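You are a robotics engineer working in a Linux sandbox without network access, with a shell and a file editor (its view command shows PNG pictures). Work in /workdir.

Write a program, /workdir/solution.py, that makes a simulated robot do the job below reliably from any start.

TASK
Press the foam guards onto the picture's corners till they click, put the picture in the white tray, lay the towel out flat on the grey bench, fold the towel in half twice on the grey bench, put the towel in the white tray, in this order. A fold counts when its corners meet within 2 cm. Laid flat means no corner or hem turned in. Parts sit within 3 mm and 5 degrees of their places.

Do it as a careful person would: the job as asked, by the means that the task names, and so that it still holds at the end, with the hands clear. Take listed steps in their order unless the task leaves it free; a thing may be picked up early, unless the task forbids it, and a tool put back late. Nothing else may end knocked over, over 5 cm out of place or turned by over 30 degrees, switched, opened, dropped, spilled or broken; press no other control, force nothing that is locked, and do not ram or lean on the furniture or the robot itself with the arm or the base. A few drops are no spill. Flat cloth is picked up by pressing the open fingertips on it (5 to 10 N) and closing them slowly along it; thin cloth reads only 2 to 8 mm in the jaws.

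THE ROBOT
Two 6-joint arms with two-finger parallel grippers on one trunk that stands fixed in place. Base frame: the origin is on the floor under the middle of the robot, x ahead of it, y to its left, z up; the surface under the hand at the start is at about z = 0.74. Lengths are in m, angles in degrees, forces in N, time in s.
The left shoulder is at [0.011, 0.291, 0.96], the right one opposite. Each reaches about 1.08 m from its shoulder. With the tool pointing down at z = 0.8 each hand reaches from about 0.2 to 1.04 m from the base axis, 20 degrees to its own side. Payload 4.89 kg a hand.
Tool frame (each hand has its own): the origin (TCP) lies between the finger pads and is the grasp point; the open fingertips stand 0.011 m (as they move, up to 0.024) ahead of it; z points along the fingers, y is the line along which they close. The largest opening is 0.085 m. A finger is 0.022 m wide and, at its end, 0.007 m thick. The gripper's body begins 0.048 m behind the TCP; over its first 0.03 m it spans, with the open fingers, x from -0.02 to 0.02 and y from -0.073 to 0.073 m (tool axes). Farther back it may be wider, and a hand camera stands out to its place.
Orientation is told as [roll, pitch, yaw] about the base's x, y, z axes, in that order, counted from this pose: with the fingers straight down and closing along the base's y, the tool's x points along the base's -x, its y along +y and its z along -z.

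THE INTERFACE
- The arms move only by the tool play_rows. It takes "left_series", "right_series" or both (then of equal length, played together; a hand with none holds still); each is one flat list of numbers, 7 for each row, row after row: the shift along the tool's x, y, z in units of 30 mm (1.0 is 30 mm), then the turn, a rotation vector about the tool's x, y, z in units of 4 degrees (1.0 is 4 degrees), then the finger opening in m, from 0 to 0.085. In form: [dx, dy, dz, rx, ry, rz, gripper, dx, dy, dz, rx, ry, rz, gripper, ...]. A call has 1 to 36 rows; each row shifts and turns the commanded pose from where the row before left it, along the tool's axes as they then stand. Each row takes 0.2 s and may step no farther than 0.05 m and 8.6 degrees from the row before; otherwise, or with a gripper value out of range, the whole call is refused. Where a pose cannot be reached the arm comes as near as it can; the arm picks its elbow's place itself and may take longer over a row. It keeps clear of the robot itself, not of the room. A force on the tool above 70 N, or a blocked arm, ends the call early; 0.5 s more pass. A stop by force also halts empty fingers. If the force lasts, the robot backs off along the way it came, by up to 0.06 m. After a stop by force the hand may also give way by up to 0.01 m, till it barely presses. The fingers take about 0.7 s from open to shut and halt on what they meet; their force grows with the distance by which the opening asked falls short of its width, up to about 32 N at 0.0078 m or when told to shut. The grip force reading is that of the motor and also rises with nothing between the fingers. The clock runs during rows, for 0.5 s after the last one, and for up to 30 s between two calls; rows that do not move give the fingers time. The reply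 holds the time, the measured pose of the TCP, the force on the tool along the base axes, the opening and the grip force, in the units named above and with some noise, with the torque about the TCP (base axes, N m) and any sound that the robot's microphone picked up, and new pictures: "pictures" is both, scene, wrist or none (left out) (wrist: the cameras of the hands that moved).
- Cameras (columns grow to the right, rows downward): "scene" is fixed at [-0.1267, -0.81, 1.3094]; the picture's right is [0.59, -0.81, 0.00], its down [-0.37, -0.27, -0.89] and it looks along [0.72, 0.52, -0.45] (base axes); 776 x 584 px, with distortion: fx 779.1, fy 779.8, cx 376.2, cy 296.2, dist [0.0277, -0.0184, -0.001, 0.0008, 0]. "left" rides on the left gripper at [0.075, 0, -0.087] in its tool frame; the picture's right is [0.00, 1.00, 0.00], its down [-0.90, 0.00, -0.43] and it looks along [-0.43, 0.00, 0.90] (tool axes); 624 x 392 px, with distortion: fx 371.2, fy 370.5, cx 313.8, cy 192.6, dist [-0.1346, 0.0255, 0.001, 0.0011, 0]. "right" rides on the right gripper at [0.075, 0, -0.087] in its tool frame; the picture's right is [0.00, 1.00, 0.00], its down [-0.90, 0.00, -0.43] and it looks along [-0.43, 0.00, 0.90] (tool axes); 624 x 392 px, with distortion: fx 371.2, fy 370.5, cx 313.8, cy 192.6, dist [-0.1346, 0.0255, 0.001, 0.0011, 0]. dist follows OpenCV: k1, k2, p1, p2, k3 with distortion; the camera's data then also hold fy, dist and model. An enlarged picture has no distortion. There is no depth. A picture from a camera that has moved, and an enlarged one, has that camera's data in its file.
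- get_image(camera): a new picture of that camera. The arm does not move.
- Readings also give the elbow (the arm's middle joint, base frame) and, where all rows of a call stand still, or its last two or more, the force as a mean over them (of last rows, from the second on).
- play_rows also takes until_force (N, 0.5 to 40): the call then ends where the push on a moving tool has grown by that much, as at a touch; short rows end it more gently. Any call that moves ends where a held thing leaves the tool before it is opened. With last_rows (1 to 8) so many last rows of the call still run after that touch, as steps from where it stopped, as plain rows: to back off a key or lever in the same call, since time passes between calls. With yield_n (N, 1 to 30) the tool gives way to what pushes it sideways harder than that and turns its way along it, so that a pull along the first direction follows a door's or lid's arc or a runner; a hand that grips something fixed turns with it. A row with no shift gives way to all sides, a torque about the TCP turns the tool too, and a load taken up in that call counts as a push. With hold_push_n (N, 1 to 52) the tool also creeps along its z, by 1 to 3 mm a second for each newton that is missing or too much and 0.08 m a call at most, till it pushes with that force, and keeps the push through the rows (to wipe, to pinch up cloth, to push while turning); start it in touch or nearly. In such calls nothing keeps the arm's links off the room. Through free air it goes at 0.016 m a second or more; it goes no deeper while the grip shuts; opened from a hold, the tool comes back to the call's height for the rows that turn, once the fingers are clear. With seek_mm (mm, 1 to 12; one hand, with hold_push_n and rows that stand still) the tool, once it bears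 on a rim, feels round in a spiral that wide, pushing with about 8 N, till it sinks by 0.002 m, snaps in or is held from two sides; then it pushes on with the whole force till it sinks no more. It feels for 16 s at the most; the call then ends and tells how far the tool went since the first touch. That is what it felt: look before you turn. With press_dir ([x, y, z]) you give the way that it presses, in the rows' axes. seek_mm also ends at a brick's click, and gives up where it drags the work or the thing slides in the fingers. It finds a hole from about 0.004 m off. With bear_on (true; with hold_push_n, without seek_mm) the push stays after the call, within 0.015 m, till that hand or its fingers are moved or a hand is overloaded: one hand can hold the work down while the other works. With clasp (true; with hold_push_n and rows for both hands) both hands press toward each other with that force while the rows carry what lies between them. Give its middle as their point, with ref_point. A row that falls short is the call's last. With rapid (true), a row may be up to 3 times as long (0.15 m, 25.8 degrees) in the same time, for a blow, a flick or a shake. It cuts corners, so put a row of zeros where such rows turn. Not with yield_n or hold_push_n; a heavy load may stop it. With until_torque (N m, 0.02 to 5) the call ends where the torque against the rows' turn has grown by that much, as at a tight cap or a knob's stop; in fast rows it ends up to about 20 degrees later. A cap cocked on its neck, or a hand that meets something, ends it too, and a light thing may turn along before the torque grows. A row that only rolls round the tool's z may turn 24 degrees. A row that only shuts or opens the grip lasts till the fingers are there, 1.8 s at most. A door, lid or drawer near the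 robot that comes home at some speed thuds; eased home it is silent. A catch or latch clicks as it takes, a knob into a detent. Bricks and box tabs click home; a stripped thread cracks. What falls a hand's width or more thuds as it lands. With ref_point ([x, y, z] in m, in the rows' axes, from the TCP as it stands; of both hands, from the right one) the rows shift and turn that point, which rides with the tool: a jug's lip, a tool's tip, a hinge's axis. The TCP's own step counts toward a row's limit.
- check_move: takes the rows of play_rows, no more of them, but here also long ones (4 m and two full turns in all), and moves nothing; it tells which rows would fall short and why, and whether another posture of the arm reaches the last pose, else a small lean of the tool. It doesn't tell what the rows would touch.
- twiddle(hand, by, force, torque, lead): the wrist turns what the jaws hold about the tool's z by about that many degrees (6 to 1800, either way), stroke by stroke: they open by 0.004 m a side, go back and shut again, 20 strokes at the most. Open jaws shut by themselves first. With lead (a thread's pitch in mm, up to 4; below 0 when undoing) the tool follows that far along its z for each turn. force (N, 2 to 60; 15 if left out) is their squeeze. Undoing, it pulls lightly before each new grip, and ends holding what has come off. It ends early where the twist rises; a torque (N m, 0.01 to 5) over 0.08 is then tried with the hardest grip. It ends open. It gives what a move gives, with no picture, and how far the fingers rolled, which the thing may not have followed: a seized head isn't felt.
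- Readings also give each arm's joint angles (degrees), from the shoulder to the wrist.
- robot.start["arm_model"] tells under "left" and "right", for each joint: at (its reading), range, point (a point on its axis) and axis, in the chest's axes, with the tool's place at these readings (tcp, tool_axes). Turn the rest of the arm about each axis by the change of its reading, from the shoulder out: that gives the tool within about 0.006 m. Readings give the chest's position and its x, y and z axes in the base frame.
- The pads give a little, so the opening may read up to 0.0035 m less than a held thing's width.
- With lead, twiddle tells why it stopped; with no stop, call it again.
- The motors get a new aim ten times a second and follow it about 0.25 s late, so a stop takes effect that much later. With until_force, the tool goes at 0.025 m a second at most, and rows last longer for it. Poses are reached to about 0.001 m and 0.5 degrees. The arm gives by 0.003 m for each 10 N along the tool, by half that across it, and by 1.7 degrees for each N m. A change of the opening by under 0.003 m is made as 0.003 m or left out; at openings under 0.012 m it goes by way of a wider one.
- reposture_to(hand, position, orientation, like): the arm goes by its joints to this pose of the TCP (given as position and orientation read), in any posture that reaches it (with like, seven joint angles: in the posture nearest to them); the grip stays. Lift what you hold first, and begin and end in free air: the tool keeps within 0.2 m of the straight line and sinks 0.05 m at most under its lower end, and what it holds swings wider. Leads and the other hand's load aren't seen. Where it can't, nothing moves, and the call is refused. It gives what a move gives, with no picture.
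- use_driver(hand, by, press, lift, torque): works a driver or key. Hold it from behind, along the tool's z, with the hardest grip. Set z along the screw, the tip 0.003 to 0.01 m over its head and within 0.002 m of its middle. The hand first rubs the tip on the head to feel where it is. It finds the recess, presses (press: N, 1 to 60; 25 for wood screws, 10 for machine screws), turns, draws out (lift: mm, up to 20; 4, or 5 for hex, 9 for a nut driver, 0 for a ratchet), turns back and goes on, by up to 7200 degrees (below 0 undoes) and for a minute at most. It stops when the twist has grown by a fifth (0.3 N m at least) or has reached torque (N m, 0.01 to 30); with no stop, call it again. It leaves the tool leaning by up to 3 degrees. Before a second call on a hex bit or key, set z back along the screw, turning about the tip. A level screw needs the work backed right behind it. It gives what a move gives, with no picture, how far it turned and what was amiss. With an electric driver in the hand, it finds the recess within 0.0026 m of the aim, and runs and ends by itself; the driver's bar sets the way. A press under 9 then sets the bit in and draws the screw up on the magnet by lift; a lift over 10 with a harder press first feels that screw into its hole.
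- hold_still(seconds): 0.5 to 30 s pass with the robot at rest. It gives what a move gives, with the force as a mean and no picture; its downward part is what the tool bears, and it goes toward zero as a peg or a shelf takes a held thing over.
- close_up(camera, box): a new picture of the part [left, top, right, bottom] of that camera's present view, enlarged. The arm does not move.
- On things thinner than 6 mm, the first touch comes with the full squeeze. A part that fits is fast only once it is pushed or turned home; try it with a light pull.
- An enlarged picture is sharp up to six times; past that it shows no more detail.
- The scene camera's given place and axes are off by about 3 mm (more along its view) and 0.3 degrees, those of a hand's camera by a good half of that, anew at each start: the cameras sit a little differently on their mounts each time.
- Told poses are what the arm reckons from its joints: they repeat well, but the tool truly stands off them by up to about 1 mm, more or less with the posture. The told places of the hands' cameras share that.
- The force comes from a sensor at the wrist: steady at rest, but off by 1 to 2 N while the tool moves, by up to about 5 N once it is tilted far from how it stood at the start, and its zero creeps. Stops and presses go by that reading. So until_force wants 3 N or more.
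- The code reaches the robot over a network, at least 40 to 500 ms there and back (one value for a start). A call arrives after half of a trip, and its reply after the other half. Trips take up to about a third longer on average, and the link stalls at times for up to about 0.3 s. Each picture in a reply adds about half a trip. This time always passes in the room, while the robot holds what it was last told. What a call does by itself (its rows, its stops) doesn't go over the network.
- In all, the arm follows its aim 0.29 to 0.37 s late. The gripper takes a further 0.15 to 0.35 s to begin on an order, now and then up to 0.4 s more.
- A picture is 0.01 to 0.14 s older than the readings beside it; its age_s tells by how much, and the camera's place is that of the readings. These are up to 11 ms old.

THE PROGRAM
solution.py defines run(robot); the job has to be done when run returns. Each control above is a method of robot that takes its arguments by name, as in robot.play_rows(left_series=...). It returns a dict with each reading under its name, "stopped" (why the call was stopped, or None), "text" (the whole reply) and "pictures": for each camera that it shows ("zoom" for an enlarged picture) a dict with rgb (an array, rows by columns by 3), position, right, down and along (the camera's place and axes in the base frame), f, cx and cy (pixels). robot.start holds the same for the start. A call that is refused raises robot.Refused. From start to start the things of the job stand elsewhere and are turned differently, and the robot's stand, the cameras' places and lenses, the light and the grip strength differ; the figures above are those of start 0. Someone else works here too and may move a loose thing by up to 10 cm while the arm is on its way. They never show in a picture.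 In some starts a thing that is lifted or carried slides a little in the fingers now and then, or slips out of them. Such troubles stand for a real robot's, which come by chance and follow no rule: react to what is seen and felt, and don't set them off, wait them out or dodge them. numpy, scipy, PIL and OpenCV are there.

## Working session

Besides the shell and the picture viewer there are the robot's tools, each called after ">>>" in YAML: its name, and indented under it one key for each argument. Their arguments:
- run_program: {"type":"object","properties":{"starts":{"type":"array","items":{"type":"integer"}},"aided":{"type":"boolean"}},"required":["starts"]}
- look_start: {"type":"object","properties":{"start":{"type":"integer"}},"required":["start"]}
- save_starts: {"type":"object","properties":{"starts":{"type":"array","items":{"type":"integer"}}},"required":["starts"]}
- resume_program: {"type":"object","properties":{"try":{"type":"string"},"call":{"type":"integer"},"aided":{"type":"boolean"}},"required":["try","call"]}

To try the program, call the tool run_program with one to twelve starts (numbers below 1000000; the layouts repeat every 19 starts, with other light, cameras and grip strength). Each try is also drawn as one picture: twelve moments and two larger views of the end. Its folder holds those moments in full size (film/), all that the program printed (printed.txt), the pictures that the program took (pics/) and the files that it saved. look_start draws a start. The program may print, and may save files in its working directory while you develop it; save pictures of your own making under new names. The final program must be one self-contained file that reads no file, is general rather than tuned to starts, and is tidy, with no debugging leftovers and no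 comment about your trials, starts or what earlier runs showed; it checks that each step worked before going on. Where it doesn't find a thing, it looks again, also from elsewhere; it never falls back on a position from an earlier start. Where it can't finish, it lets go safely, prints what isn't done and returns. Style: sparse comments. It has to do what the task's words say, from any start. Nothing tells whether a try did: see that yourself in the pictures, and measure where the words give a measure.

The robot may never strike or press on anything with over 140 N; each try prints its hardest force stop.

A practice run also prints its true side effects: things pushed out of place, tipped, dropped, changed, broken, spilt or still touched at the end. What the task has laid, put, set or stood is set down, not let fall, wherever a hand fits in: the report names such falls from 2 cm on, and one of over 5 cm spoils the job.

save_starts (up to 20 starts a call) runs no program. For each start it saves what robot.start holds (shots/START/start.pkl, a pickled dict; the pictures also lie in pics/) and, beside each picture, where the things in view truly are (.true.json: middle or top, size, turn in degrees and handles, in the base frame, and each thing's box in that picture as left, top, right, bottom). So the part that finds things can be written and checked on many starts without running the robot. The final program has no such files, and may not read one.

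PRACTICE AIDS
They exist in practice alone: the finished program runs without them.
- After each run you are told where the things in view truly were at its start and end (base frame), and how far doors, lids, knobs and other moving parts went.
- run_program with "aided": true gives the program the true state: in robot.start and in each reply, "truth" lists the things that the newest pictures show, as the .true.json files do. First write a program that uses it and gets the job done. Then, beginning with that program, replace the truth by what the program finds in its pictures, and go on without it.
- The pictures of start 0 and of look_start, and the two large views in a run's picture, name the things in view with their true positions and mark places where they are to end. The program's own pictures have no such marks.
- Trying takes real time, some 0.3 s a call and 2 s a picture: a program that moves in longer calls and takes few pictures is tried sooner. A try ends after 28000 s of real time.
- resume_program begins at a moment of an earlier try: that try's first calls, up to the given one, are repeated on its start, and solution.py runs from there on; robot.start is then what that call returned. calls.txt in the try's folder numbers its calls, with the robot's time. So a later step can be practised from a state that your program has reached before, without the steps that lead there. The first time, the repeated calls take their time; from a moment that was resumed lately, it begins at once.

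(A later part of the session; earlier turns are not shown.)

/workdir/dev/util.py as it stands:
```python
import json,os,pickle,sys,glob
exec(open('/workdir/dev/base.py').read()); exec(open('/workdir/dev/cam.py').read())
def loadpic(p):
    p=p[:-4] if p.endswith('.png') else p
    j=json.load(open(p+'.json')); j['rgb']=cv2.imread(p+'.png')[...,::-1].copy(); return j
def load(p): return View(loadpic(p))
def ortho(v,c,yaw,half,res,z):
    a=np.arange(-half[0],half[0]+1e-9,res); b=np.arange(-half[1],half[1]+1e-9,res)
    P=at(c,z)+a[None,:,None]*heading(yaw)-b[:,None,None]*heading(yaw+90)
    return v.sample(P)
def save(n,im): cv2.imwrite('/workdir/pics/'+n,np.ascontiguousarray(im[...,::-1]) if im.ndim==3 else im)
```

View /workdir/pics/m.png

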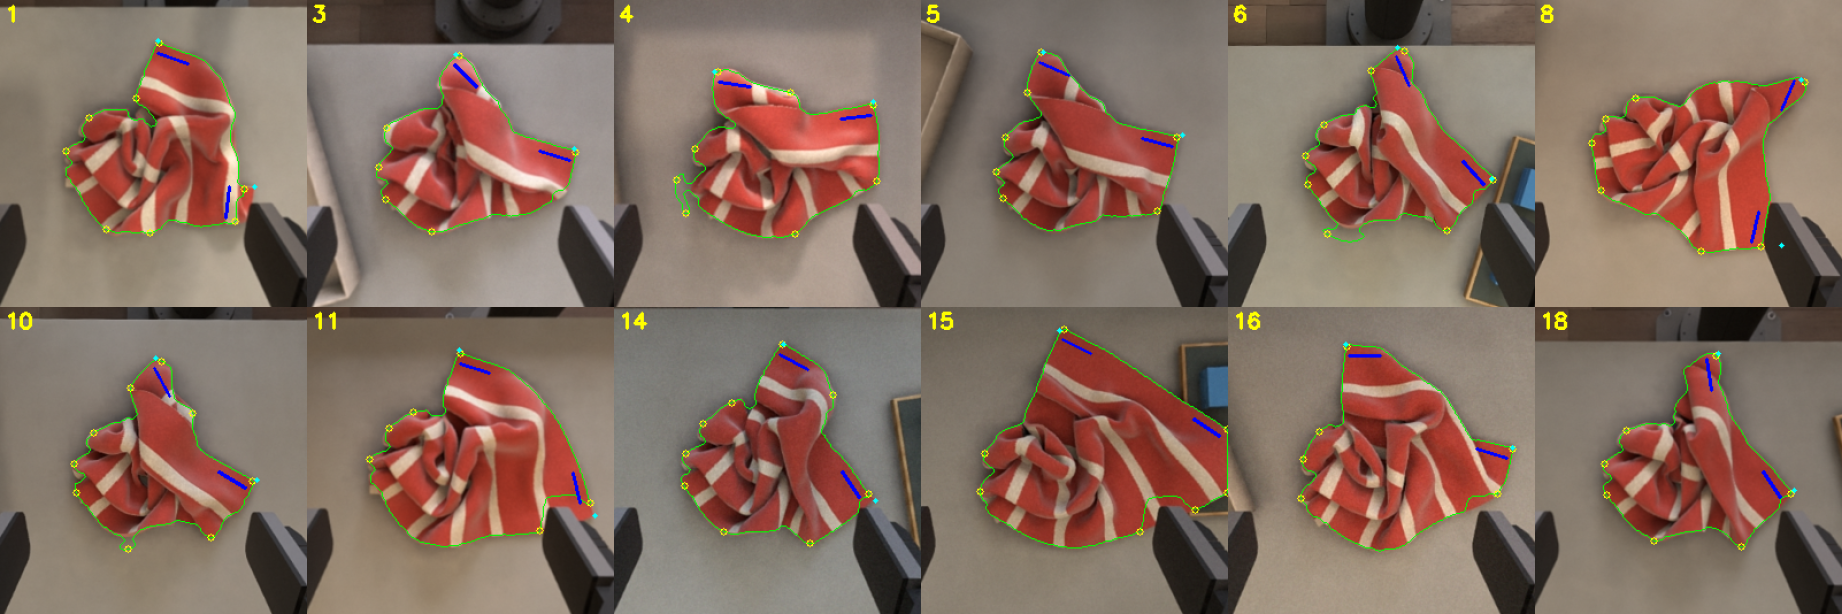

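```bash
cd /workdir; ls; wc -l dev/*.py; cat dev/base.py dev/kin.py dev/rig.py
```

```text
dev
pics
runs
shots
solution.py
start0
   52 dev/base.py
   39 dev/cam.py
   90 dev/cloth.py
   34 dev/data.py
   30 dev/e1.py
   89 dev/e10.py
   30 dev/e11.py
   11 dev/e12.py
   38 dev/e13.py
   35 dev/e14.py
   36 dev/e15.py
   19 dev/e2.py
   33 dev/e3.py
    6 dev/e4.py
   35 dev/e5.py
   23 dev/e6.py
   34 dev/e7.py
   44 dev/e8.py
   82 dev/e9.py
   43 dev/exp.py
   33 dev/fake.py
   21 dev/kcheck.py
   45 dev/kin.py
   76 dev/lab.py
   25 dev/layouts.py
   13 dev/mont.py
   76 dev/rig.py
  186 dev/see.py
   77 dev/things.py
   11 dev/util.py
 1366 total
import itertools
import math

import cv2
import numpy as np
from scipy.ndimage import gaussian_filter1d, minimum_filter1d
from scipy.spatial.transform import Rotation as Rot

HOME = np.diag([-1.0, 1.0, -1.0])
X, Y, UP = np.eye(3)
OPEN = 0.085
HANDS = ('left', 'right')
SIDE = {'left': 1.0, 'right': -1.0}


def unit(v):
    v = np.asarray(v, float)
    return v / (np.linalg.norm(v) + 1e-12)


def wrap(a, period=360.0):
    return (a + period / 2) % period - period / 2


def heading(a):
    return np.array([math.cos(math.radians(a)), math.sin(math.radians(a)), 0.0])


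def bearing(v):
    return math.degrees(math.atan2(v[1], v[0]))


def turn(axis, a):
    return Rot.from_rotvec(unit(axis) * math.radians(a)).as_matrix()


def down(yaw, pitch=0.0, roll=0.0):
    return Rot.from_euler('xyz', [roll, pitch, yaw], degrees=True).as_matrix() @ HOME


def at(p, z):
    return np.array([p[0], p[1], z], float)


def apart(a, b):
    return math.hypot(a[0] - b[0], a[1] - b[1])


def lean_and_yaw(R):
    axis = np.cross(-UP, R[:, 2])
    lean = unit(axis) * math.atan2(np.linalg.norm(axis), -R[2, 2])
    return lean, bearing(Rot.from_rotvec(-lean).apply(-R[:, 0]))
def norm(v):
    return np.linalg.norm(v, axis=-1, keepdims=True)


def dot(a, b):
    return np.sum(a * b, -1, keepdims=True)


def arm_shape(h, p, R):
    """For tool poses (N x 3, N x 3 x 3): the spare reach, the last joint's angle and capsules round the links."""
    s = -SIDE[h]
    shoulder = np.array([0.06, 0.42 * SIDE[h], 0.96])
    x, y, z = R[..., 0], R[..., 1], R[..., 2]
    wrist = p - 0.242 * z
    d = wrist - shoulder
    rho = np.maximum(np.hypot(d[:, 0], d[:, 1]), 0.135)
    a = np.arctan2(d[:, 1], d[:, 0]) - s * np.arcsin(0.134 / rho)
    f = np.stack([np.cos(a), np.sin(a), 0 * a], -1)
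    n = np.cross(UP, f)
    u = np.cross(z, n)
    u /= norm(u) + 1e-9
    knuckle = wrist - 0.1 * u
    n = n * s
    span = knuckle - 0.134 * n - shoulder
    D = norm(span)
    slope = np.arctan2(span[:, 2:], dot(span, f)) + np.arccos(np.clip((0.425 ** 2 + D ** 2 - 0.392 ** 2) / (0.85 * D), -1, 1))
    elbow = shoulder + 0.425 * (np.cos(slope) * f + np.sin(slope) * UP)
    roll = np.degrees(np.arctan2(dot(np.cross(-x, u), z), dot(-x, u)))[:, 0]
    lens = p + 0.075 * x - 0.087 * z
    links = [(shoulder + 0.138 * n, elbow + 0.138 * n, 0.055), (shoulder - 0.1 * UP + 0 * n, shoulder + 0.138 * n, 0.06),
             (elbow + 0.02 * n, elbow + 0.147 * n, 0.055), (elbow + 0.007 * n, knuckle - 0.127 * n, 0.04),
             (knuckle - 0.147 * n, knuckle, 0.04), (knuckle - 0.01 * u, wrist + 0.01 * u, 0.04),
             (wrist - 0.02 * z, p - 0.09 * z, 0.043), (lens, lens - 0.02 * x - 0.03 * z, 0.025),
             (p - 0.055 * z - 0.04 * y, p - 0.055 * z + 0.04 * y, 0.025), (p - 0.055 * z, p + 0.01 * z, 0.02)]
    return 0.817 - D[:, 0], roll, links


def capsule_gap(a, b):
    (p, p1, r), (q, q1, s) = a, b
    u, v, w = p1 - p, q1 - q, p - q
    uu, uv, vv, uw, vw = dot(u, u), dot(u, v), dot(v, v), dot(u, w), dot(v, w)
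    i = np.clip((uv * vw - vv * uw) / (uu * vv - uv * uv + 1e-12), 0, 1)
    j = np.clip((uv * i + vw) / vv, 0, 1)
    i = np.clip((uv * j - uw) / uu, 0, 1)
    return norm(w + i * u - j * v)[:, 0] - r - s


class Rig:
    """Plays straight moves for one or both hands and keeps track of the commanded poses."""

    def __init__(self, robot):
        self.robot = robot
        self.last = robot.start
        self.grip = {h: OPEN for h in HANDS}
        self.pos, self.rot = {}, {}
        for h in HANDS:
            self.pos[h], self.rot[h] = self.measured(h)

    def measured(self, h):
        o = self.last[h + '_orientation']
        return np.array(self.last[h + '_position'], float), down(o[2], o[1], o[0])

    def gap(self, h):
        return self.last[h + '_finger_gap']

    def force(self, h):
        return np.array(self.last[h + '_force'], float)

    def follow(self, h, slack):
        p, R = self.measured(h)
        push = -self.force(h) @ R[:, 2]
        if push > 3:
            p = p + 0.0003 * push * R[:, 2]
        if np.linalg.norm(p - self.pos[h]) > slack:
            self.pos[h] = p
        if Rot.from_matrix(R.T @ self.rot[h]).magnitude() > 8 * slack:
            self.rot[h] = R

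    def path(self, legs, step):
        """A leg maps hands to (position, rotation, opening), None for no change, and may give 'rows' and 'step'."""
        hands = [h for h in HANDS if any(h in leg for leg in legs)]
        way = {h: [(self.pos[h], self.rot[h], self.grip[h])] for h in hands}
        for leg in legs:
            n, spans = leg.get('rows', 1), {}
            for h in hands:
                p, R, _ = way[h][-1]
                q, S, grip = (a if b is None else b for a, b in zip(way[h][-1], (*leg.get(h, ()), None, None, None)))
                (lean, yaw), (lean1, yaw1) = lean_and_yaw(R), lean_and_yaw(S)
                roll = np.diff(arm_shape(h, np.array([p, q]), np.array([R, S]))[1])[0]
                spin = wrap(yaw1 - yaw)
                if abs(spin) > 30:
                    spin = roll + wrap(spin - roll)
                spans[h] = (p, q - p, lean, lean1 - lean, yaw, spin, grip)
                angle = math.degrees(np.linalg.norm(lean1 - lean))
                angle = math.sqrt(angle ** 2 + spin ** 2 + angle * abs(spin))
                n = max(n, math.ceil(np.linalg.norm(q - p) / leg.get('step', step)), math.ceil(angle / 8.0))
            for h, (p, dp, lean, dlean, yaw, spin, grip) in spans.items():
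                for t in np.arange(1, n + 1) / n:
                    way[h].append((p + t * dp, Rot.from_rotvec(lean + t * dlean).as_matrix() @ down(yaw + t * spin), grip))
        return way

    def go(self, *legs, step=0.045, pictures='none', **options):
        way = self.path(legs, step)
        total = len(next(iter(way.values()))) - 1
        for i in range(0, total, 36):
            end, series = min(i + 36, total), {}
            for h, poses in way.items():
                series[h + '_series'] = [
                    float(x) for (p, R, _), (q, S, grip) in zip(poses[i:end], poses[i + 1:end + 1])
                    for x in (*(R.T @ (q - p) / 0.03), *(Rot.from_matrix(R.T @ S).as_rotvec(degrees=True) / 4), grip)]
            self.last = self.robot.play_rows(pictures=pictures if end == total else 'none', **series, **options)
            self.cut = bool(self.last['stopped']) or 'out of reach' in self.last['text']
            for h in way:
                self.pos[h], self.rot[h], self.grip[h] = way[h][end]
                self.follow(h, 0.0 if self.cut else 0.001 if 'hold_push_n' in options else 0.002)
            if self.cut:
                break
        return self.last

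    def move(self, h, *way, **options):
        return self.go(*[{h: w} for w in way], **options)
```

```bash
cd /workdir; cat dev/see.py dev/things.py
```

```text
EITHER, AROUND, BODY = range(3)


def ramp(x, low, high):
    return np.clip((x - low) / (high - low), 0, 1).astype(np.float32)


def oblong(a, b):
    return np.array([[a, b], [-a, b], [-a, -b], [a, -b]]) / 2


def place(pose, points, z=0.0):
    """Points of a thing at pose (x, y, yaw) in the base frame."""
    points = np.asarray(points, float)
    return at(pose, 0) + points[..., :1] * heading(pose[2]) + points[..., 1:2] * heading(pose[2] + 90) + np.multiply.outer(z, UP)


def local(pose, P):
    return (np.asarray(P, float)[..., :2] - pose[:2]) @ np.array([heading(pose[2])[:2], heading(pose[2] + 90)[:2]]).T


def tip_lead(gap):
    """How far the fingertips stand ahead of the TCP."""
    return 0.011 + 0.05715 * (math.sqrt(1 - ((gap / 2 - 0.0049) / 0.05715) ** 2) - 0.753)


class View:
    """A hand camera's picture with its colours sorted out."""

    def __init__(self, pic, tool, gap, white=None):
        self.rgb = np.ascontiguousarray(pic['rgb'][..., :3]).astype(np.uint8)
        self.c = np.array(pic['position'], float)
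        u, _, vt = np.linalg.svd(np.array([pic['right'], pic['down'], pic['along']], float))
        self.A = u @ vt
        self.K = np.array([[pic['f'], 0, pic['cx']], [0, pic.get('fy', pic['f']), pic['cy']], [0, 0, 1.0]])
        self.dist = np.array(pic['dist'] if pic.get('dist') is not None else [0.0] * 5, float)
        self.free = self.beside_fingers(tool, gap)
        soft = cv2.GaussianBlur(self.rgb.astype(np.float32), (0, 0), 0.8) + 4
        self.white = self.bench_colour(soft) if white is None else white
        r, g, b = cv2.split(soft / self.white.astype(np.float32))
        rg, gb = np.log(r / g), np.log(g / b)
        self.light = (r + g + b) / 3
        self.warm = rg + gb
        self.cool = b - r
        self.rusty = ramp(rg, -0.08, 0.3)
        self.red = ramp(rg - gb, 0.2, 0.4)
        self.blue = ramp(self.cool, 0.4, 0.6) * ramp(self.warm, -0.4, -0.6)
        self.brown = ramp(rg, 0.05, 0.2) * (1 - self.red) * ramp(gb, 0.5, 0.4)
        self.grey = ramp(np.hypot(rg, gb), 0.2, 0.12) * ramp(self.light, 0.5, 0.72)
        near = cv2.GaussianBlur(self.red, (0, 0), 10) + 1e-4
        self.cream = ramp(self.light * near / (cv2.GaussianBlur(r * self.red, (0, 0), 10) + 2e-4), 0.88, 1.06) * (1 - self.red)
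        self.dark = -self.light
        self.slate = np.maximum(ramp(self.light, 0.75, 0.6) * ramp(rg, 0.06, 0.0), self.blue)
        self.line = ramp(cv2.morphologyEx(np.log(self.light), cv2.MORPH_TOPHAT, np.ones((7, 7))), 0.02, 0.14)
        self.bare = self.free * (cv2.morphologyEx(self.red, cv2.MORPH_CLOSE, np.ones((15, 15))) < 0.5)
        self.plain = self.bare * (cv2.dilate(self.blue, np.ones((5, 5))) < 0.5)

    def beside_fingers(self, tool, gap):
        p, R = tool
        free = np.ones(self.rgb.shape[:2], np.float32)
        tip, y = tip_lead(gap), gap / 2
        pad = [(0.013, y - 0.001, tip + 0.002), (0.013, y + 0.010, tip + 0.002), (0.013, y - 0.001, tip - 0.04), (0.013, y + 0.017, tip - 0.04)]
        link = [(0.016, y - 0.001, tip - 0.036), (0.016, y + 0.027, tip - 0.03), (0.02, 0.012 + y / 3, -0.035), (0.02, 0.045 + y * 0.7, -0.035)]
        for side in (1, -1):
            for part in (pad, link):
                uv = self.project(p + np.array([(s * a, side * b, c) for a, b, c in part for s in (1, -1)]) @ R.T, clip=False)
                cv2.fillConvexPoly(free, cv2.convexHull(np.int32(uv.round())), 0)
        return free

    def bench_colour(self, soft):
        px = soft[self.free > 0][::7]
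        px = px[px.mean(1) > np.percentile(px.mean(1), 35)]
        tint = np.log(px[:, :2] / px[:, 1:])
        count, xs, ys = np.histogram2d(*tint.T, bins=50, range=[[-0.2, 0.3]] * 2)
        i, j = np.unravel_index(np.argmax(cv2.GaussianBlur(count, (0, 0), 2)), count.shape)
        return np.median(px[np.hypot(tint[:, 0] - xs[i], tint[:, 1] - ys[j]) < 0.05], 0)

    def project(self, P, clip=True):
        q = (np.asarray(P, float) - self.c) @ self.A.T
        z = np.maximum(q[..., 2], 1e-6)
        x, y = q[..., 0] / z, q[..., 1] / z
        r2 = x * x + y * y
        k1, k2, p1, p2, k3 = self.dist
        off = ((q[..., 2] < 0.01) | (r2 > 1.6)) & clip
        r2 = np.minimum(r2, 1.6)
        k = 1 + r2 * (k1 + r2 * (k2 + r2 * k3))
        u = (x * k + 2 * p1 * x * y + p2 * (r2 + 2 * x * x)) * self.K[0, 0] + self.K[0, 2]
        v = (y * k + p1 * (r2 + 2 * y * y) + 2 * p2 * x * y) * self.K[1, 1] + self.K[1, 2]
        return np.stack([np.where(off, -1e4, u), np.where(off, -1e4, v)], -1)

    def sample(self, P, layer):
        uv = self.project(P).astype(np.float32)
        return cv2.remap(getattr(self, layer), uv[..., 0], uv[..., 1], cv2.INTER_LINEAR)


class Chart:
    """A level sheet at height z on which views are drawn; rows run along x, columns along y."""

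    def __init__(self, views, centre, half, res, z):
        self.views, self.res, self.z = views, res, z
        half = np.broadcast_to(half, 2)
        self.origin = np.asarray(centre, float)[:2] - half
        self.P = self.point(np.moveaxis(np.indices(np.int32(2 * half / res) + 1), 0, -1))

    def point(self, ij):
        xy = self.origin + np.asarray(ij, float) * self.res
        return np.concatenate([xy, np.full(xy.shape[:-1] + (1,), self.z)], -1)

    def pixels(self, P):
        return np.int32(np.round((np.asarray(P, float)[..., :2] - self.origin) / self.res))[..., ::-1].copy()

    def draw(self, layer, where='free'):
        total, seen = 0, 0
        for view in self.views:
            w = (view.sample(self.P, where) > 0.99) * ((view.c[2] - self.z) / np.linalg.norm(self.P - view.c, axis=-1)) ** 8
            total, seen = total + w * view.sample(self.P, layer), seen + w
        return (total / np.maximum(seen, 1e-9)).astype(np.float32), (seen > 0).astype(np.float32)


def search(chart, image, seen, shape, yaws, count=1):
    """The poses at which the shape's body stands out most from its surround, each with its contrast.
    A shape is a list of outlines, the outermost first, each labelled BODY, AROUND or EITHER."""
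    n = int(np.linalg.norm(shape[0][0], axis=1).max() / chart.res) + 1
    best, best_yaw = np.full(image.shape, -9.0, np.float32), np.zeros(image.shape)
    for yaw in yaws:
        stencil = np.zeros((2 * n + 1, 2 * n + 1), np.uint8)
        for outline, label in shape:
            ij = place((0, 0, yaw), outline)[:, 1::-1] / chart.res + n
            cv2.fillPoly(stencil, [np.int32(ij * 16)], label, shift=4)
        means, share = [], 1.0
        for label in (BODY, AROUND):
            k = np.float32(stencil == label)
            k /= k.sum()
            part = np.maximum(cv2.filter2D(seen, -1, k, borderType=cv2.BORDER_CONSTANT), 1e-3)
            means.append(cv2.filter2D(image * seen, -1, k, borderType=cv2.BORDER_CONSTANT) / part)
            share = share * np.minimum(part / 0.75, 1)
        score = (means[0] - means[1]) * share
        best_yaw[score > best] = yaw
        best = np.maximum(best, score)
    found = []
    for _ in range(count):
        ij = np.unravel_index(np.argmax(best), best.shape)
        found.append((np.array([*chart.point(ij)[:2], best_yaw[ij]]), float(best[ij])))
        best[np.linalg.norm(chart.P - chart.P[ij], axis=-1) < 0.6 * np.ptp(shape[1][0], axis=0).min()] = -9
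    return found


def refine(views, layer, pose, edges, reaches, least, where='free'):
    """Fits the pose to the steps down in a layer across edges (from, to, top z, foot z; the thing on their left).
    Gives the pose and the share of the edges in sight that agree."""
    points, normals, heights = [], [], []
    for a, b, top, foot in edges:
        a, b = np.array(a, float), np.array(b, float)
        for t in np.linspace(0, 1, int(np.linalg.norm(b - a) / 0.002) + 2):
            points.append(a + t * (b - a))
            normals.append(unit([b[1] - a[1], a[0] - b[0]]))
            heights.append((top, foot))
    points, normals, heights = np.array(points), np.array(normals), np.array(heights)
    pose, agree = np.array(pose, float), 0.0
    for reach in reaches:
        n = place((0, 0, pose[2]), normals)
        offsets = np.linspace(-1, 1, 41) * (reach + 0.002)
        k = max(1, round(0.0012 / (offsets[1] - offsets[0])))
        rows, misses, weights, shown = [], [], [], 0
        for view in views:
            facing = np.sum((view.c - place(pose, points)) * n, 1) > 0
            P = place(pose, points, np.where(facing, heights[:, 1], heights[:, 0]))
            lines = P[:, None] + offsets[:, None] * n[:, None]
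            profile = cv2.GaussianBlur(view.sample(lines, layer), (2 * k + 1, 1), 0)
            step = profile[:, :-2 * k] - profile[:, 2 * k:]
            peak = np.maximum(step - 0.7 * step.max(1, keepdims=True), 0) + 1e-9
            peak *= np.abs(np.arange(step.shape[1]) - step.argmax(1)[:, None]) <= 2 * k
            clear = view.sample(lines, where).min(1) > 0.99
            shown += clear.sum()
            arm = P - at(pose, 0)
            rows.append(np.c_[n[:, :2], arm[:, 0] * n[:, 1] - arm[:, 1] * n[:, 0]])
            misses.append(peak @ offsets[k:-k] / (peak.sum(1) + 1e-12))
            weights.append(clear * ramp(step.max(1), least / 2, least * 1.5))
        J, miss, weight = np.vstack(rows), np.concatenate(misses), np.concatenate(weights)
        change = np.zeros(3)
        for scale in (reach, reach / 2, reach / 4, reach / 4):
            w = weight / (1 + ((miss - J @ change) / scale) ** 2) ** 2
            change = np.linalg.solve(J.T @ (J * w[:, None]) + np.diag([0.3, 0.3, 0.0003]), J.T @ (w * miss))
        pose += [change[0], change[1], math.degrees(change[2])]
        agree = np.sum((weight > 0.5) & (np.abs(miss - J @ change) < 0.6 * reach)) / max(shown, 0.3 * len(points))
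    return pose, agree
BENCH = 0.74
BOARD_TOP, BOARD_SIZE = BENCH + 0.014, (0.22, 0.34)
TRAY_FLOOR, TRAY_RIM, TRAY_SIZE = BENCH + 0.004, BENCH + 0.055, (0.23, 0.29)
FRAME_SIZE, FRAME_HEIGHT, BAR, GLASS = (0.17, 0.13), 0.02, 0.018, 0.006
GUARD_HEIGHT, GUARD_CAP = 0.019, 0.008
GUARD = np.array([[-24, -24], [24, -24], [24, 5], [5, 5], [5, 24], [-24, 24]]) / 1000


def sides(outline, top, foot, trim):
    edges = []
    for a, b in zip(outline, np.roll(outline, -1, 0)):
        edges.append((a + unit(b - a) * trim, b - unit(b - a) * trim, top, foot))
    return edges


def rings(size, *bands):
    return [(oblong(size[0] + 2 * out, size[1] + 2 * out), label) for out, label in bands]


def fit_frame(views, pose, foot=BOARD_TOP):
    top = foot + FRAME_HEIGHT
    outer = sides(oblong(*FRAME_SIZE), top, foot, 0.036)
    inner = sides(oblong(FRAME_SIZE[0] - 2 * BAR, FRAME_SIZE[1] - 2 * BAR)[::-1], top, top - 0.005, 0.003)
    pose, agree = refine(views, 'rusty', pose, outer + inner, (0.006, 0.004), 0.15, 'plain')
    return refine(views, 'rusty', pose, outer, (0.002, 0.002), 0.15, 'plain')[0], agree


def find_frame(views, centre, half, foot=BOARD_TOP):
    chart = Chart(views, centre, half, 0.003, foot + 0.016)
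    shape = rings(FRAME_SIZE, (0.012, AROUND), (0, BODY), (-BAR, AROUND))
    (pose, score), = search(chart, *chart.draw('brown', 'plain'), shape, np.arange(0, 180, 3.0))
    pose, agree = fit_frame(views, pose, foot)
    return pose if score > 0.3 and agree > 0.45 else None


def fit_guard(views, pose, top, reaches=(0.005, 0.003, 0.0015)):
    edges = sides(GUARD, top, top - GUARD_HEIGHT, 0.002)
    for k in (1, 4):
        a, b = edges[k][:2]
        edges[k] = (a + unit(b - a) * 0.006, b - unit(b - a) * 0.006, top, top - GUARD_CAP)
    return refine(views, 'cool', pose, edges, reaches, 0.1)


def find_guards(views, centre, half, top):
    chart = Chart(views, centre, half, 0.002, top - 0.004)
    found = search(chart, *chart.draw('blue'), [(oblong(0.06, 0.06), AROUND), (GUARD, BODY)], np.arange(0, 360, 9.0), 6)
    fits = [fit_guard(views, pose, top) for pose, score in found if score > 0.45]
    return [pose for pose, agree in fits if agree > 0.55]


def find_board(views, centre, half, front=0):
    chart = Chart(views, centre, half, 0.004, BOARD_TOP)
    slate, seen = chart.draw('slate', 'bare')
    a, b = BOARD_SIZE
    shape = rings(BOARD_SIZE, (0.016, AROUND), (-0.004, BODY), (-0.02, EITHER))
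    (pose, score), = search(chart, slate, seen * (chart.P[..., 0] > front), shape, np.arange(0, 180, 3.0))
    pose, _ = refine(views, 'dark', pose, sides(oblong(a - 0.007, b - 0.007), BOARD_TOP, BOARD_TOP, 0.01), (0.012, 0.006, 0.004), 0.08, 'bare')
    return pose if score > 0.25 else None


def find_tray(views, centre, half):
    """The tray is known by the thin bright line of its rim."""
    shape = rings(TRAY_SIZE, (0.024, AROUND), (0.008, EITHER), (0.001, BODY), (-0.005, EITHER), (-0.012, AROUND), (-0.03, EITHER))
    chart = Chart(views, centre, half, 0.004, TRAY_RIM)
    line, seen = chart.draw('line', 'bare')
    (pose, score), = search(chart, cv2.dilate(line, np.ones((3, 3))), seen, shape, np.arange(0, 180, 3.0))
    pose, agree = refine(views, 'line', pose, sides(oblong(*TRAY_SIZE), TRAY_RIM, TRAY_RIM, 0.01), (0.008, 0.005), 0.1, 'bare')
    return pose if score > 0.35 and agree > 0.6 else None


def find_front(views):
    """The x of the bench's front edge."""
    chart = Chart(views, (0.45, -0.1), (0.4, 0.5), 0.004, BENCH)
    grey, seen = chart.draw('grey')
    solid = cv2.erode(np.uint8((grey > 0.5) | (seen == 0)), np.ones((12, 5), np.uint8), anchor=(2, 0)) * seen
    first = solid.argmax(0)[solid.any(0)]
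    return chart.point((np.percentile(first, 35), 0))[0] if len(first) > 50 else None
```

```bash
cd /workdir; cat dev/cloth.py dev/data.py; cat /tmp/d.py; cat /tmp/v.py
```

```text
TOWEL_SIZE, LAYER = (0.295, 0.414), 0.0055
STRIPE, RED_BAND, SELVAGE = 0.0162, 0.0535, 0.003


def disc(radius, res):
    return cv2.getStructuringElement(cv2.MORPH_ELLIPSE, (2 * round(radius / res) + 1,) * 2)


class Cloth:
    """The towel as seen from above: its mask, its cream stripes and its outline, which runs anticlockwise."""

    STEP = 0.002

    def __init__(self, views, centre, half, z):
        self.chart = chart = Chart(views, centre, half, 0.0015, z)
        red, self.seen = chart.draw('red')
        red = cv2.morphologyEx(np.uint8(red > 0.5), cv2.MORPH_OPEN, disc(0.003, chart.res))
        banded = cv2.morphologyEx(red, cv2.MORPH_CLOSE, disc(0.012, chart.res))
        count, labels, stats, _ = cv2.connectedComponentsWithStats(banded)
        self.found = count > 1 and stats[1:, 4].max() * chart.res ** 2 > 0.008
        if not self.found:
            return
        self.red = red * (labels == 1 + np.argmax(stats[1:, 4]))
        self.cream = np.uint8(chart.draw('cream')[0] > 0.5) * cv2.dilate(self.red, disc(0.021, chart.res))
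        whole = cv2.morphologyEx(self.red | self.cream, cv2.MORPH_CLOSE, disc(0.0045, chart.res))
        whole = cv2.morphologyEx(whole, cv2.MORPH_OPEN, disc(0.003, chart.res))
        contour = max(cv2.findContours(whole, cv2.RETR_EXTERNAL, cv2.CHAIN_APPROX_NONE)[0], key=cv2.contourArea)
        self.mask = cv2.drawContours(np.zeros_like(whole), [contour], -1, 1, -1)
        self.cream *= self.mask
        self.area = self.mask.sum() * chart.res ** 2
        self.centre = chart.P[self.mask > 0].mean(0)
        self.hidden = np.mean(cv2.erode(self.seen, np.ones((7, 7)), borderValue=0)[contour[:, 0, 1], contour[:, 0, 0]] == 0)
        ring = gaussian_filter1d(chart.point(contour[:, 0, ::-1]), 1.2, axis=0, mode='wrap')
        if np.cross(ring, np.roll(ring, -1, 0))[:, 2].sum() < 0:
            ring = ring[::-1]
        run = np.r_[0, np.cumsum(np.linalg.norm(np.diff(ring, axis=0), axis=1))]
        self.outline = np.stack([np.interp(np.arange(0, run[-1], self.STEP), run, c) for c in ring.T], 1)

    def share(self, mask, P, radius):
        near = (np.linalg.norm(self.chart.P - at(P, self.chart.z), axis=-1) < radius) & (self.mask > 0)
        return mask[near].mean() if near.any() else 0.0

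    def along(self, i, start, end):
        steps = np.arange(round(abs(start) / self.STEP), round(abs(end) / self.STEP) + 1) * int(np.sign(end))
        return self.outline[(i + steps) % len(self.outline)]

    def tips(self):
        """Where the outline is pointed: index, angle, and the ways along the outline forward and back."""
        k = round(0.03 / self.STEP)
        ahead, behind = np.roll(self.outline, -k, 0) - self.outline, np.roll(self.outline, k, 0) - self.outline
        angle = np.degrees(np.arctan2(np.cross(ahead, behind)[:, 2], np.sum(ahead * behind, 1))) % 360
        peaks = (angle == minimum_filter1d(angle, 2 * k + 1, mode='wrap')) & (angle < 145)
        return [(i, angle[i], unit(ahead[i]), unit(behind[i])) for i in np.flatnonzero(peaks)]

    def hems(self):
        """Pairs of pinches (spot, way along the hem) that may be the two ends of a short hem, the likeliest first."""
        tips, pairs = self.tips(), []
        pale = [self.share(self.cream, self.outline[tip[0]], 0.034) for tip in tips]
        for (a, first), (b, second) in itertools.permutations(enumerate(tips), 2):
            p, q = self.outline[first[0]], self.outline[second[0]]
            span, way = apart(p, q), (second[0] - first[0]) % len(self.outline) * self.STEP
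            if not 0.11 < span < 0.45 or way > len(self.outline) * self.STEP / 2:
                continue
            cost = sum(max(tip[1] - 95, 0) / 30 + abs(tip[1] - 90) / 100 for tip in (first, second))
            cost += max(0.2 - span, 0) / 0.04 + 2 * (span > 0.315) + max(way - 0.32, 0) / 0.1
            striped = min(pale[a], pale[b]) > 0.3 and span > 0.26
            cost += 0.6 if striped else min(pale[a] * 10, 1.5) + min(pale[b] * 10, 1.5)
            pinches = []
            for tip, spot, along, side in ((first, p, first[2], 1), (second, q, second[3], -1)):
                pinches.append((spot + 0.027 * turn(UP, side * min(tip[1] / 2, 28)) @ along, along))
            pairs.append((cost, pinches))
        return [pinches for _, pinches in sorted(pairs, key=lambda pair: pair[0])]

    def corners(self):
        """The outline's four corners (near right, far right, far left, near left), and how much of each is missing."""
        found, missing = [], []
        yaw = wrap(cv2.minAreaRect(np.float32(self.outline[:, :2]))[2], 90)
        for slant in (-135, -45, 45, 135):
            i = np.argmax(self.outline @ heading(yaw + slant))
            lines = []
            for sign in (1, -1):
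                dx, dy, x, y = cv2.fitLine(np.float32(self.along(i, sign * 0.008, sign * 0.05)[:, :2]), cv2.DIST_HUBER, 0.001, 1e-4, 1e-4)[:, 0]
                inward = np.array([-dy, dx]) * np.sign(np.array([-dy, dx]) @ (self.centre[:2] - (x, y)))
                lines.append((inward, inward @ (x, y) + SELVAGE))
            (n, c), (m, d) = lines
            square = abs(n @ m) < 0.45
            corner = at(np.linalg.solve([n, m], [c, d]), self.chart.z) if square else self.outline[i]
            found.append(corner)
            missing.append(apart(corner, self.outline[i]) if square else 0.03)
        return np.array(found), np.array(missing)
import json,os,pickle,sys,glob,time
for f in('base','see','things','cloth','kin'): exec(open(f'/workdir/dev/{f}.py').read())
def loadpic(p):
    p=p[:-4] if p.endswith('.png') else p
    j=json.load(open(p+'.json')); j['rgb']=cv2.imread(p+'.png')[...,::-1].copy(); return j
MA=np.array([[0,1,0],[-.9025,0,-.4307],[-.4307,0,.9025]])
def load(p,gap=0.085,white=None):
    j=loadpic(p); A=np.array([j['right'],j['down'],j['along']]); R=A.T@MA; t=np.array(j['position'])-R@[0.075,0,-0.087]
    return View(j,(t,R),gap,white)
def save(n,im): cv2.imwrite('/workdir/pics/'+n,np.ascontiguousarray(im[...,::-1]) if im.ndim==3 else im)
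def sheet(ims,n,name='m.png',scale=1):
    ims=[cv2.resize(i,None,fx=scale,fy=scale,interpolation=cv2.INTER_AREA) for i in ims]
    while len(ims)%n: ims.append(ims[0]*0)
    save(name,np.vstack([np.hstack(ims[i:i+n]) for i in range(0,len(ims),n)]))
def outline(im,v,pose,pts,z,col=(0,255,0)):
    cv2.polylines(im,[np.int32(v.project(place(pose,pts,z))*16)],True,col,1,cv2.LINE_AA,4)
def lab19(s):
    d=f'/workdir/runs/019_start{s}'; L=[json.loads(l) for l in open(d+'/truth.jsonl')]; out={}
    fs={c:sorted(glob.glob(d+f'/pics/*_{c}.png')) for c in('left','right')}
    cur={}
    for f in('scene','left','right'):
        for t in json.load(open(f'/workdir/shots/{s}/pics/000_{f}.true.json'))['things']: cur[t['name']]=t
    for l,(a,b) in zip(L,((1,1),(2,2),(3,3),(4,None),(None,4))):
        cur=dict(cur)
        for t in l['truth']:
            cur[t['name']]=t
            if t['name']=='picture': cur['picture board']=dict(t,centre=(np.array(t['centre'])-0.078*heading(t['yaw']+90)).tolist())
        cur['guards']=[t for t in l['truth'] if t['name']=='corner guard']
        out[l['tag']]=(fs['left'][a] if a else None,fs['right'][b] if b else None,cur)
    return out
S19=[1,3,4,5,6,8,10,11,14,15,16,18]
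def err(p,t,per=180):
    if p is None: return 'None'
    c=t.get('centre',t.get('top')); return '(%.1f %.1f %.1f)'%((p[0]-c[0])*1000,(p[1]-c[1])*1000,wrap(p[2]-t['yaw'],per))
exec(open('/workdir/dev/data.py').read())
import re
ims=[]
def pic(c):
    im=c.chart.views[0].sample(c.chart.P,'rgb'); cv2.polylines(im,[c.chart.pixels(c.outline)],True,(0,255,0),1); return im
for s in S19:
    D=lab19(s); u=load(D['survey'][1]); T=D['pulled'][2]['towel']; v=load(D['pulled'][1],white=u.white); c=Cloth([v],T['centre'],0.2,0.746); im=pic(c)
    for t in c.tips(): cv2.circle(im,tuple(c.chart.pixels(c.outline[t[0]]).tolist()),3,(255,255,0),1)
    for p,e in c.hems()[0]: cv2.line(im,tuple(c.chart.pixels(p-e*0.02).tolist()),tuple(c.chart.pixels(p+e*0.02).tolist()),(0,0,255),2)
    for k in(2,3): cv2.circle(im,tuple(c.chart.pixels(T['own_corners'][k]).tolist()),2,(0,255,255),-1)
    cv2.putText(im,str(s),(4,18),0,0.6,(255,255,0),2); ims.append(im)
    H=sorted(c.hems()[0],key=lambda x:-x[0][1]); L={}
    for h,(p,e) in zip(HANDS,H):
        yaw=wrap(bearing(-e*SIDE[h])-90); sp,roll,L[h]=arm_shape(h,at(p,0.765)[None],down(yaw)[None]); print(s if h=='left' else '',h[0],'yaw %.0f spare %.2f roll %.0f own %.2f'%(yaw,sp[0],roll[0],min(capsule_gap(a,b)[0] for a in L[h][:2] for b in L[h][4:])),end=' ')
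    print('gap %.3f'%min(capsule_gap(a,b)[0] for a in L['left'] for b in L['right']))
sheet(ims,6,scale=1.15)
for s in (9,28,47,66,85,104,123,142,161,180,199,218):
    C=np.array(eval(re.search(r'FLAT (\[\[.*?\]\])',open(f'runs/017_start{s}/log.txt').read()).group(1)))/1000
    V=[load(sorted(glob.glob(f'runs/017_start{s}/pics/*_{h}.png'))[1]) for h in HANDS]; c=Cloth(V,C.mean(0),0.3,0.745); K,miss=c.corners()
    print(s,((K[:,:2]-C[[3,0,1,2]])*1000).round().astype(int).tolist(),(miss*1000).round(),'area %.4f hid %.2f'%(c.area,c.hidden),[round(1000*apart(K[i],K[i-1])) for i in range(4)])
exec(open('/workdir/dev/util.py').read())
# v.py run:start:index:cam ... -> plain montage
ims=[]
for a in sys.argv[2:]:
    run,s,k,cam=a.split(':'); fs=sorted(glob.glob(f'/workdir/runs/{run}_start{s}/pics/*_{cam}.png'))
    for kk in k.split(','):
        im=cv2.resize(cv2.imread(fs[int(kk)])[...,::-1],(468,294),interpolation=cv2.INTER_AREA).copy(); cv2.putText(im,f'{s} {os.path.basename(fs[int(kk)])[:-4]}',(4,18),0,0.5,(255,255,0),2); ims.append(im)
n=int(sys.argv[1])
while len(ims)%n: ims.append(ims[0]*0)
save('m.png',np.vstack([np.hstack(ims[i:i+n]) for i in range(0,len(ims),n)]))
```

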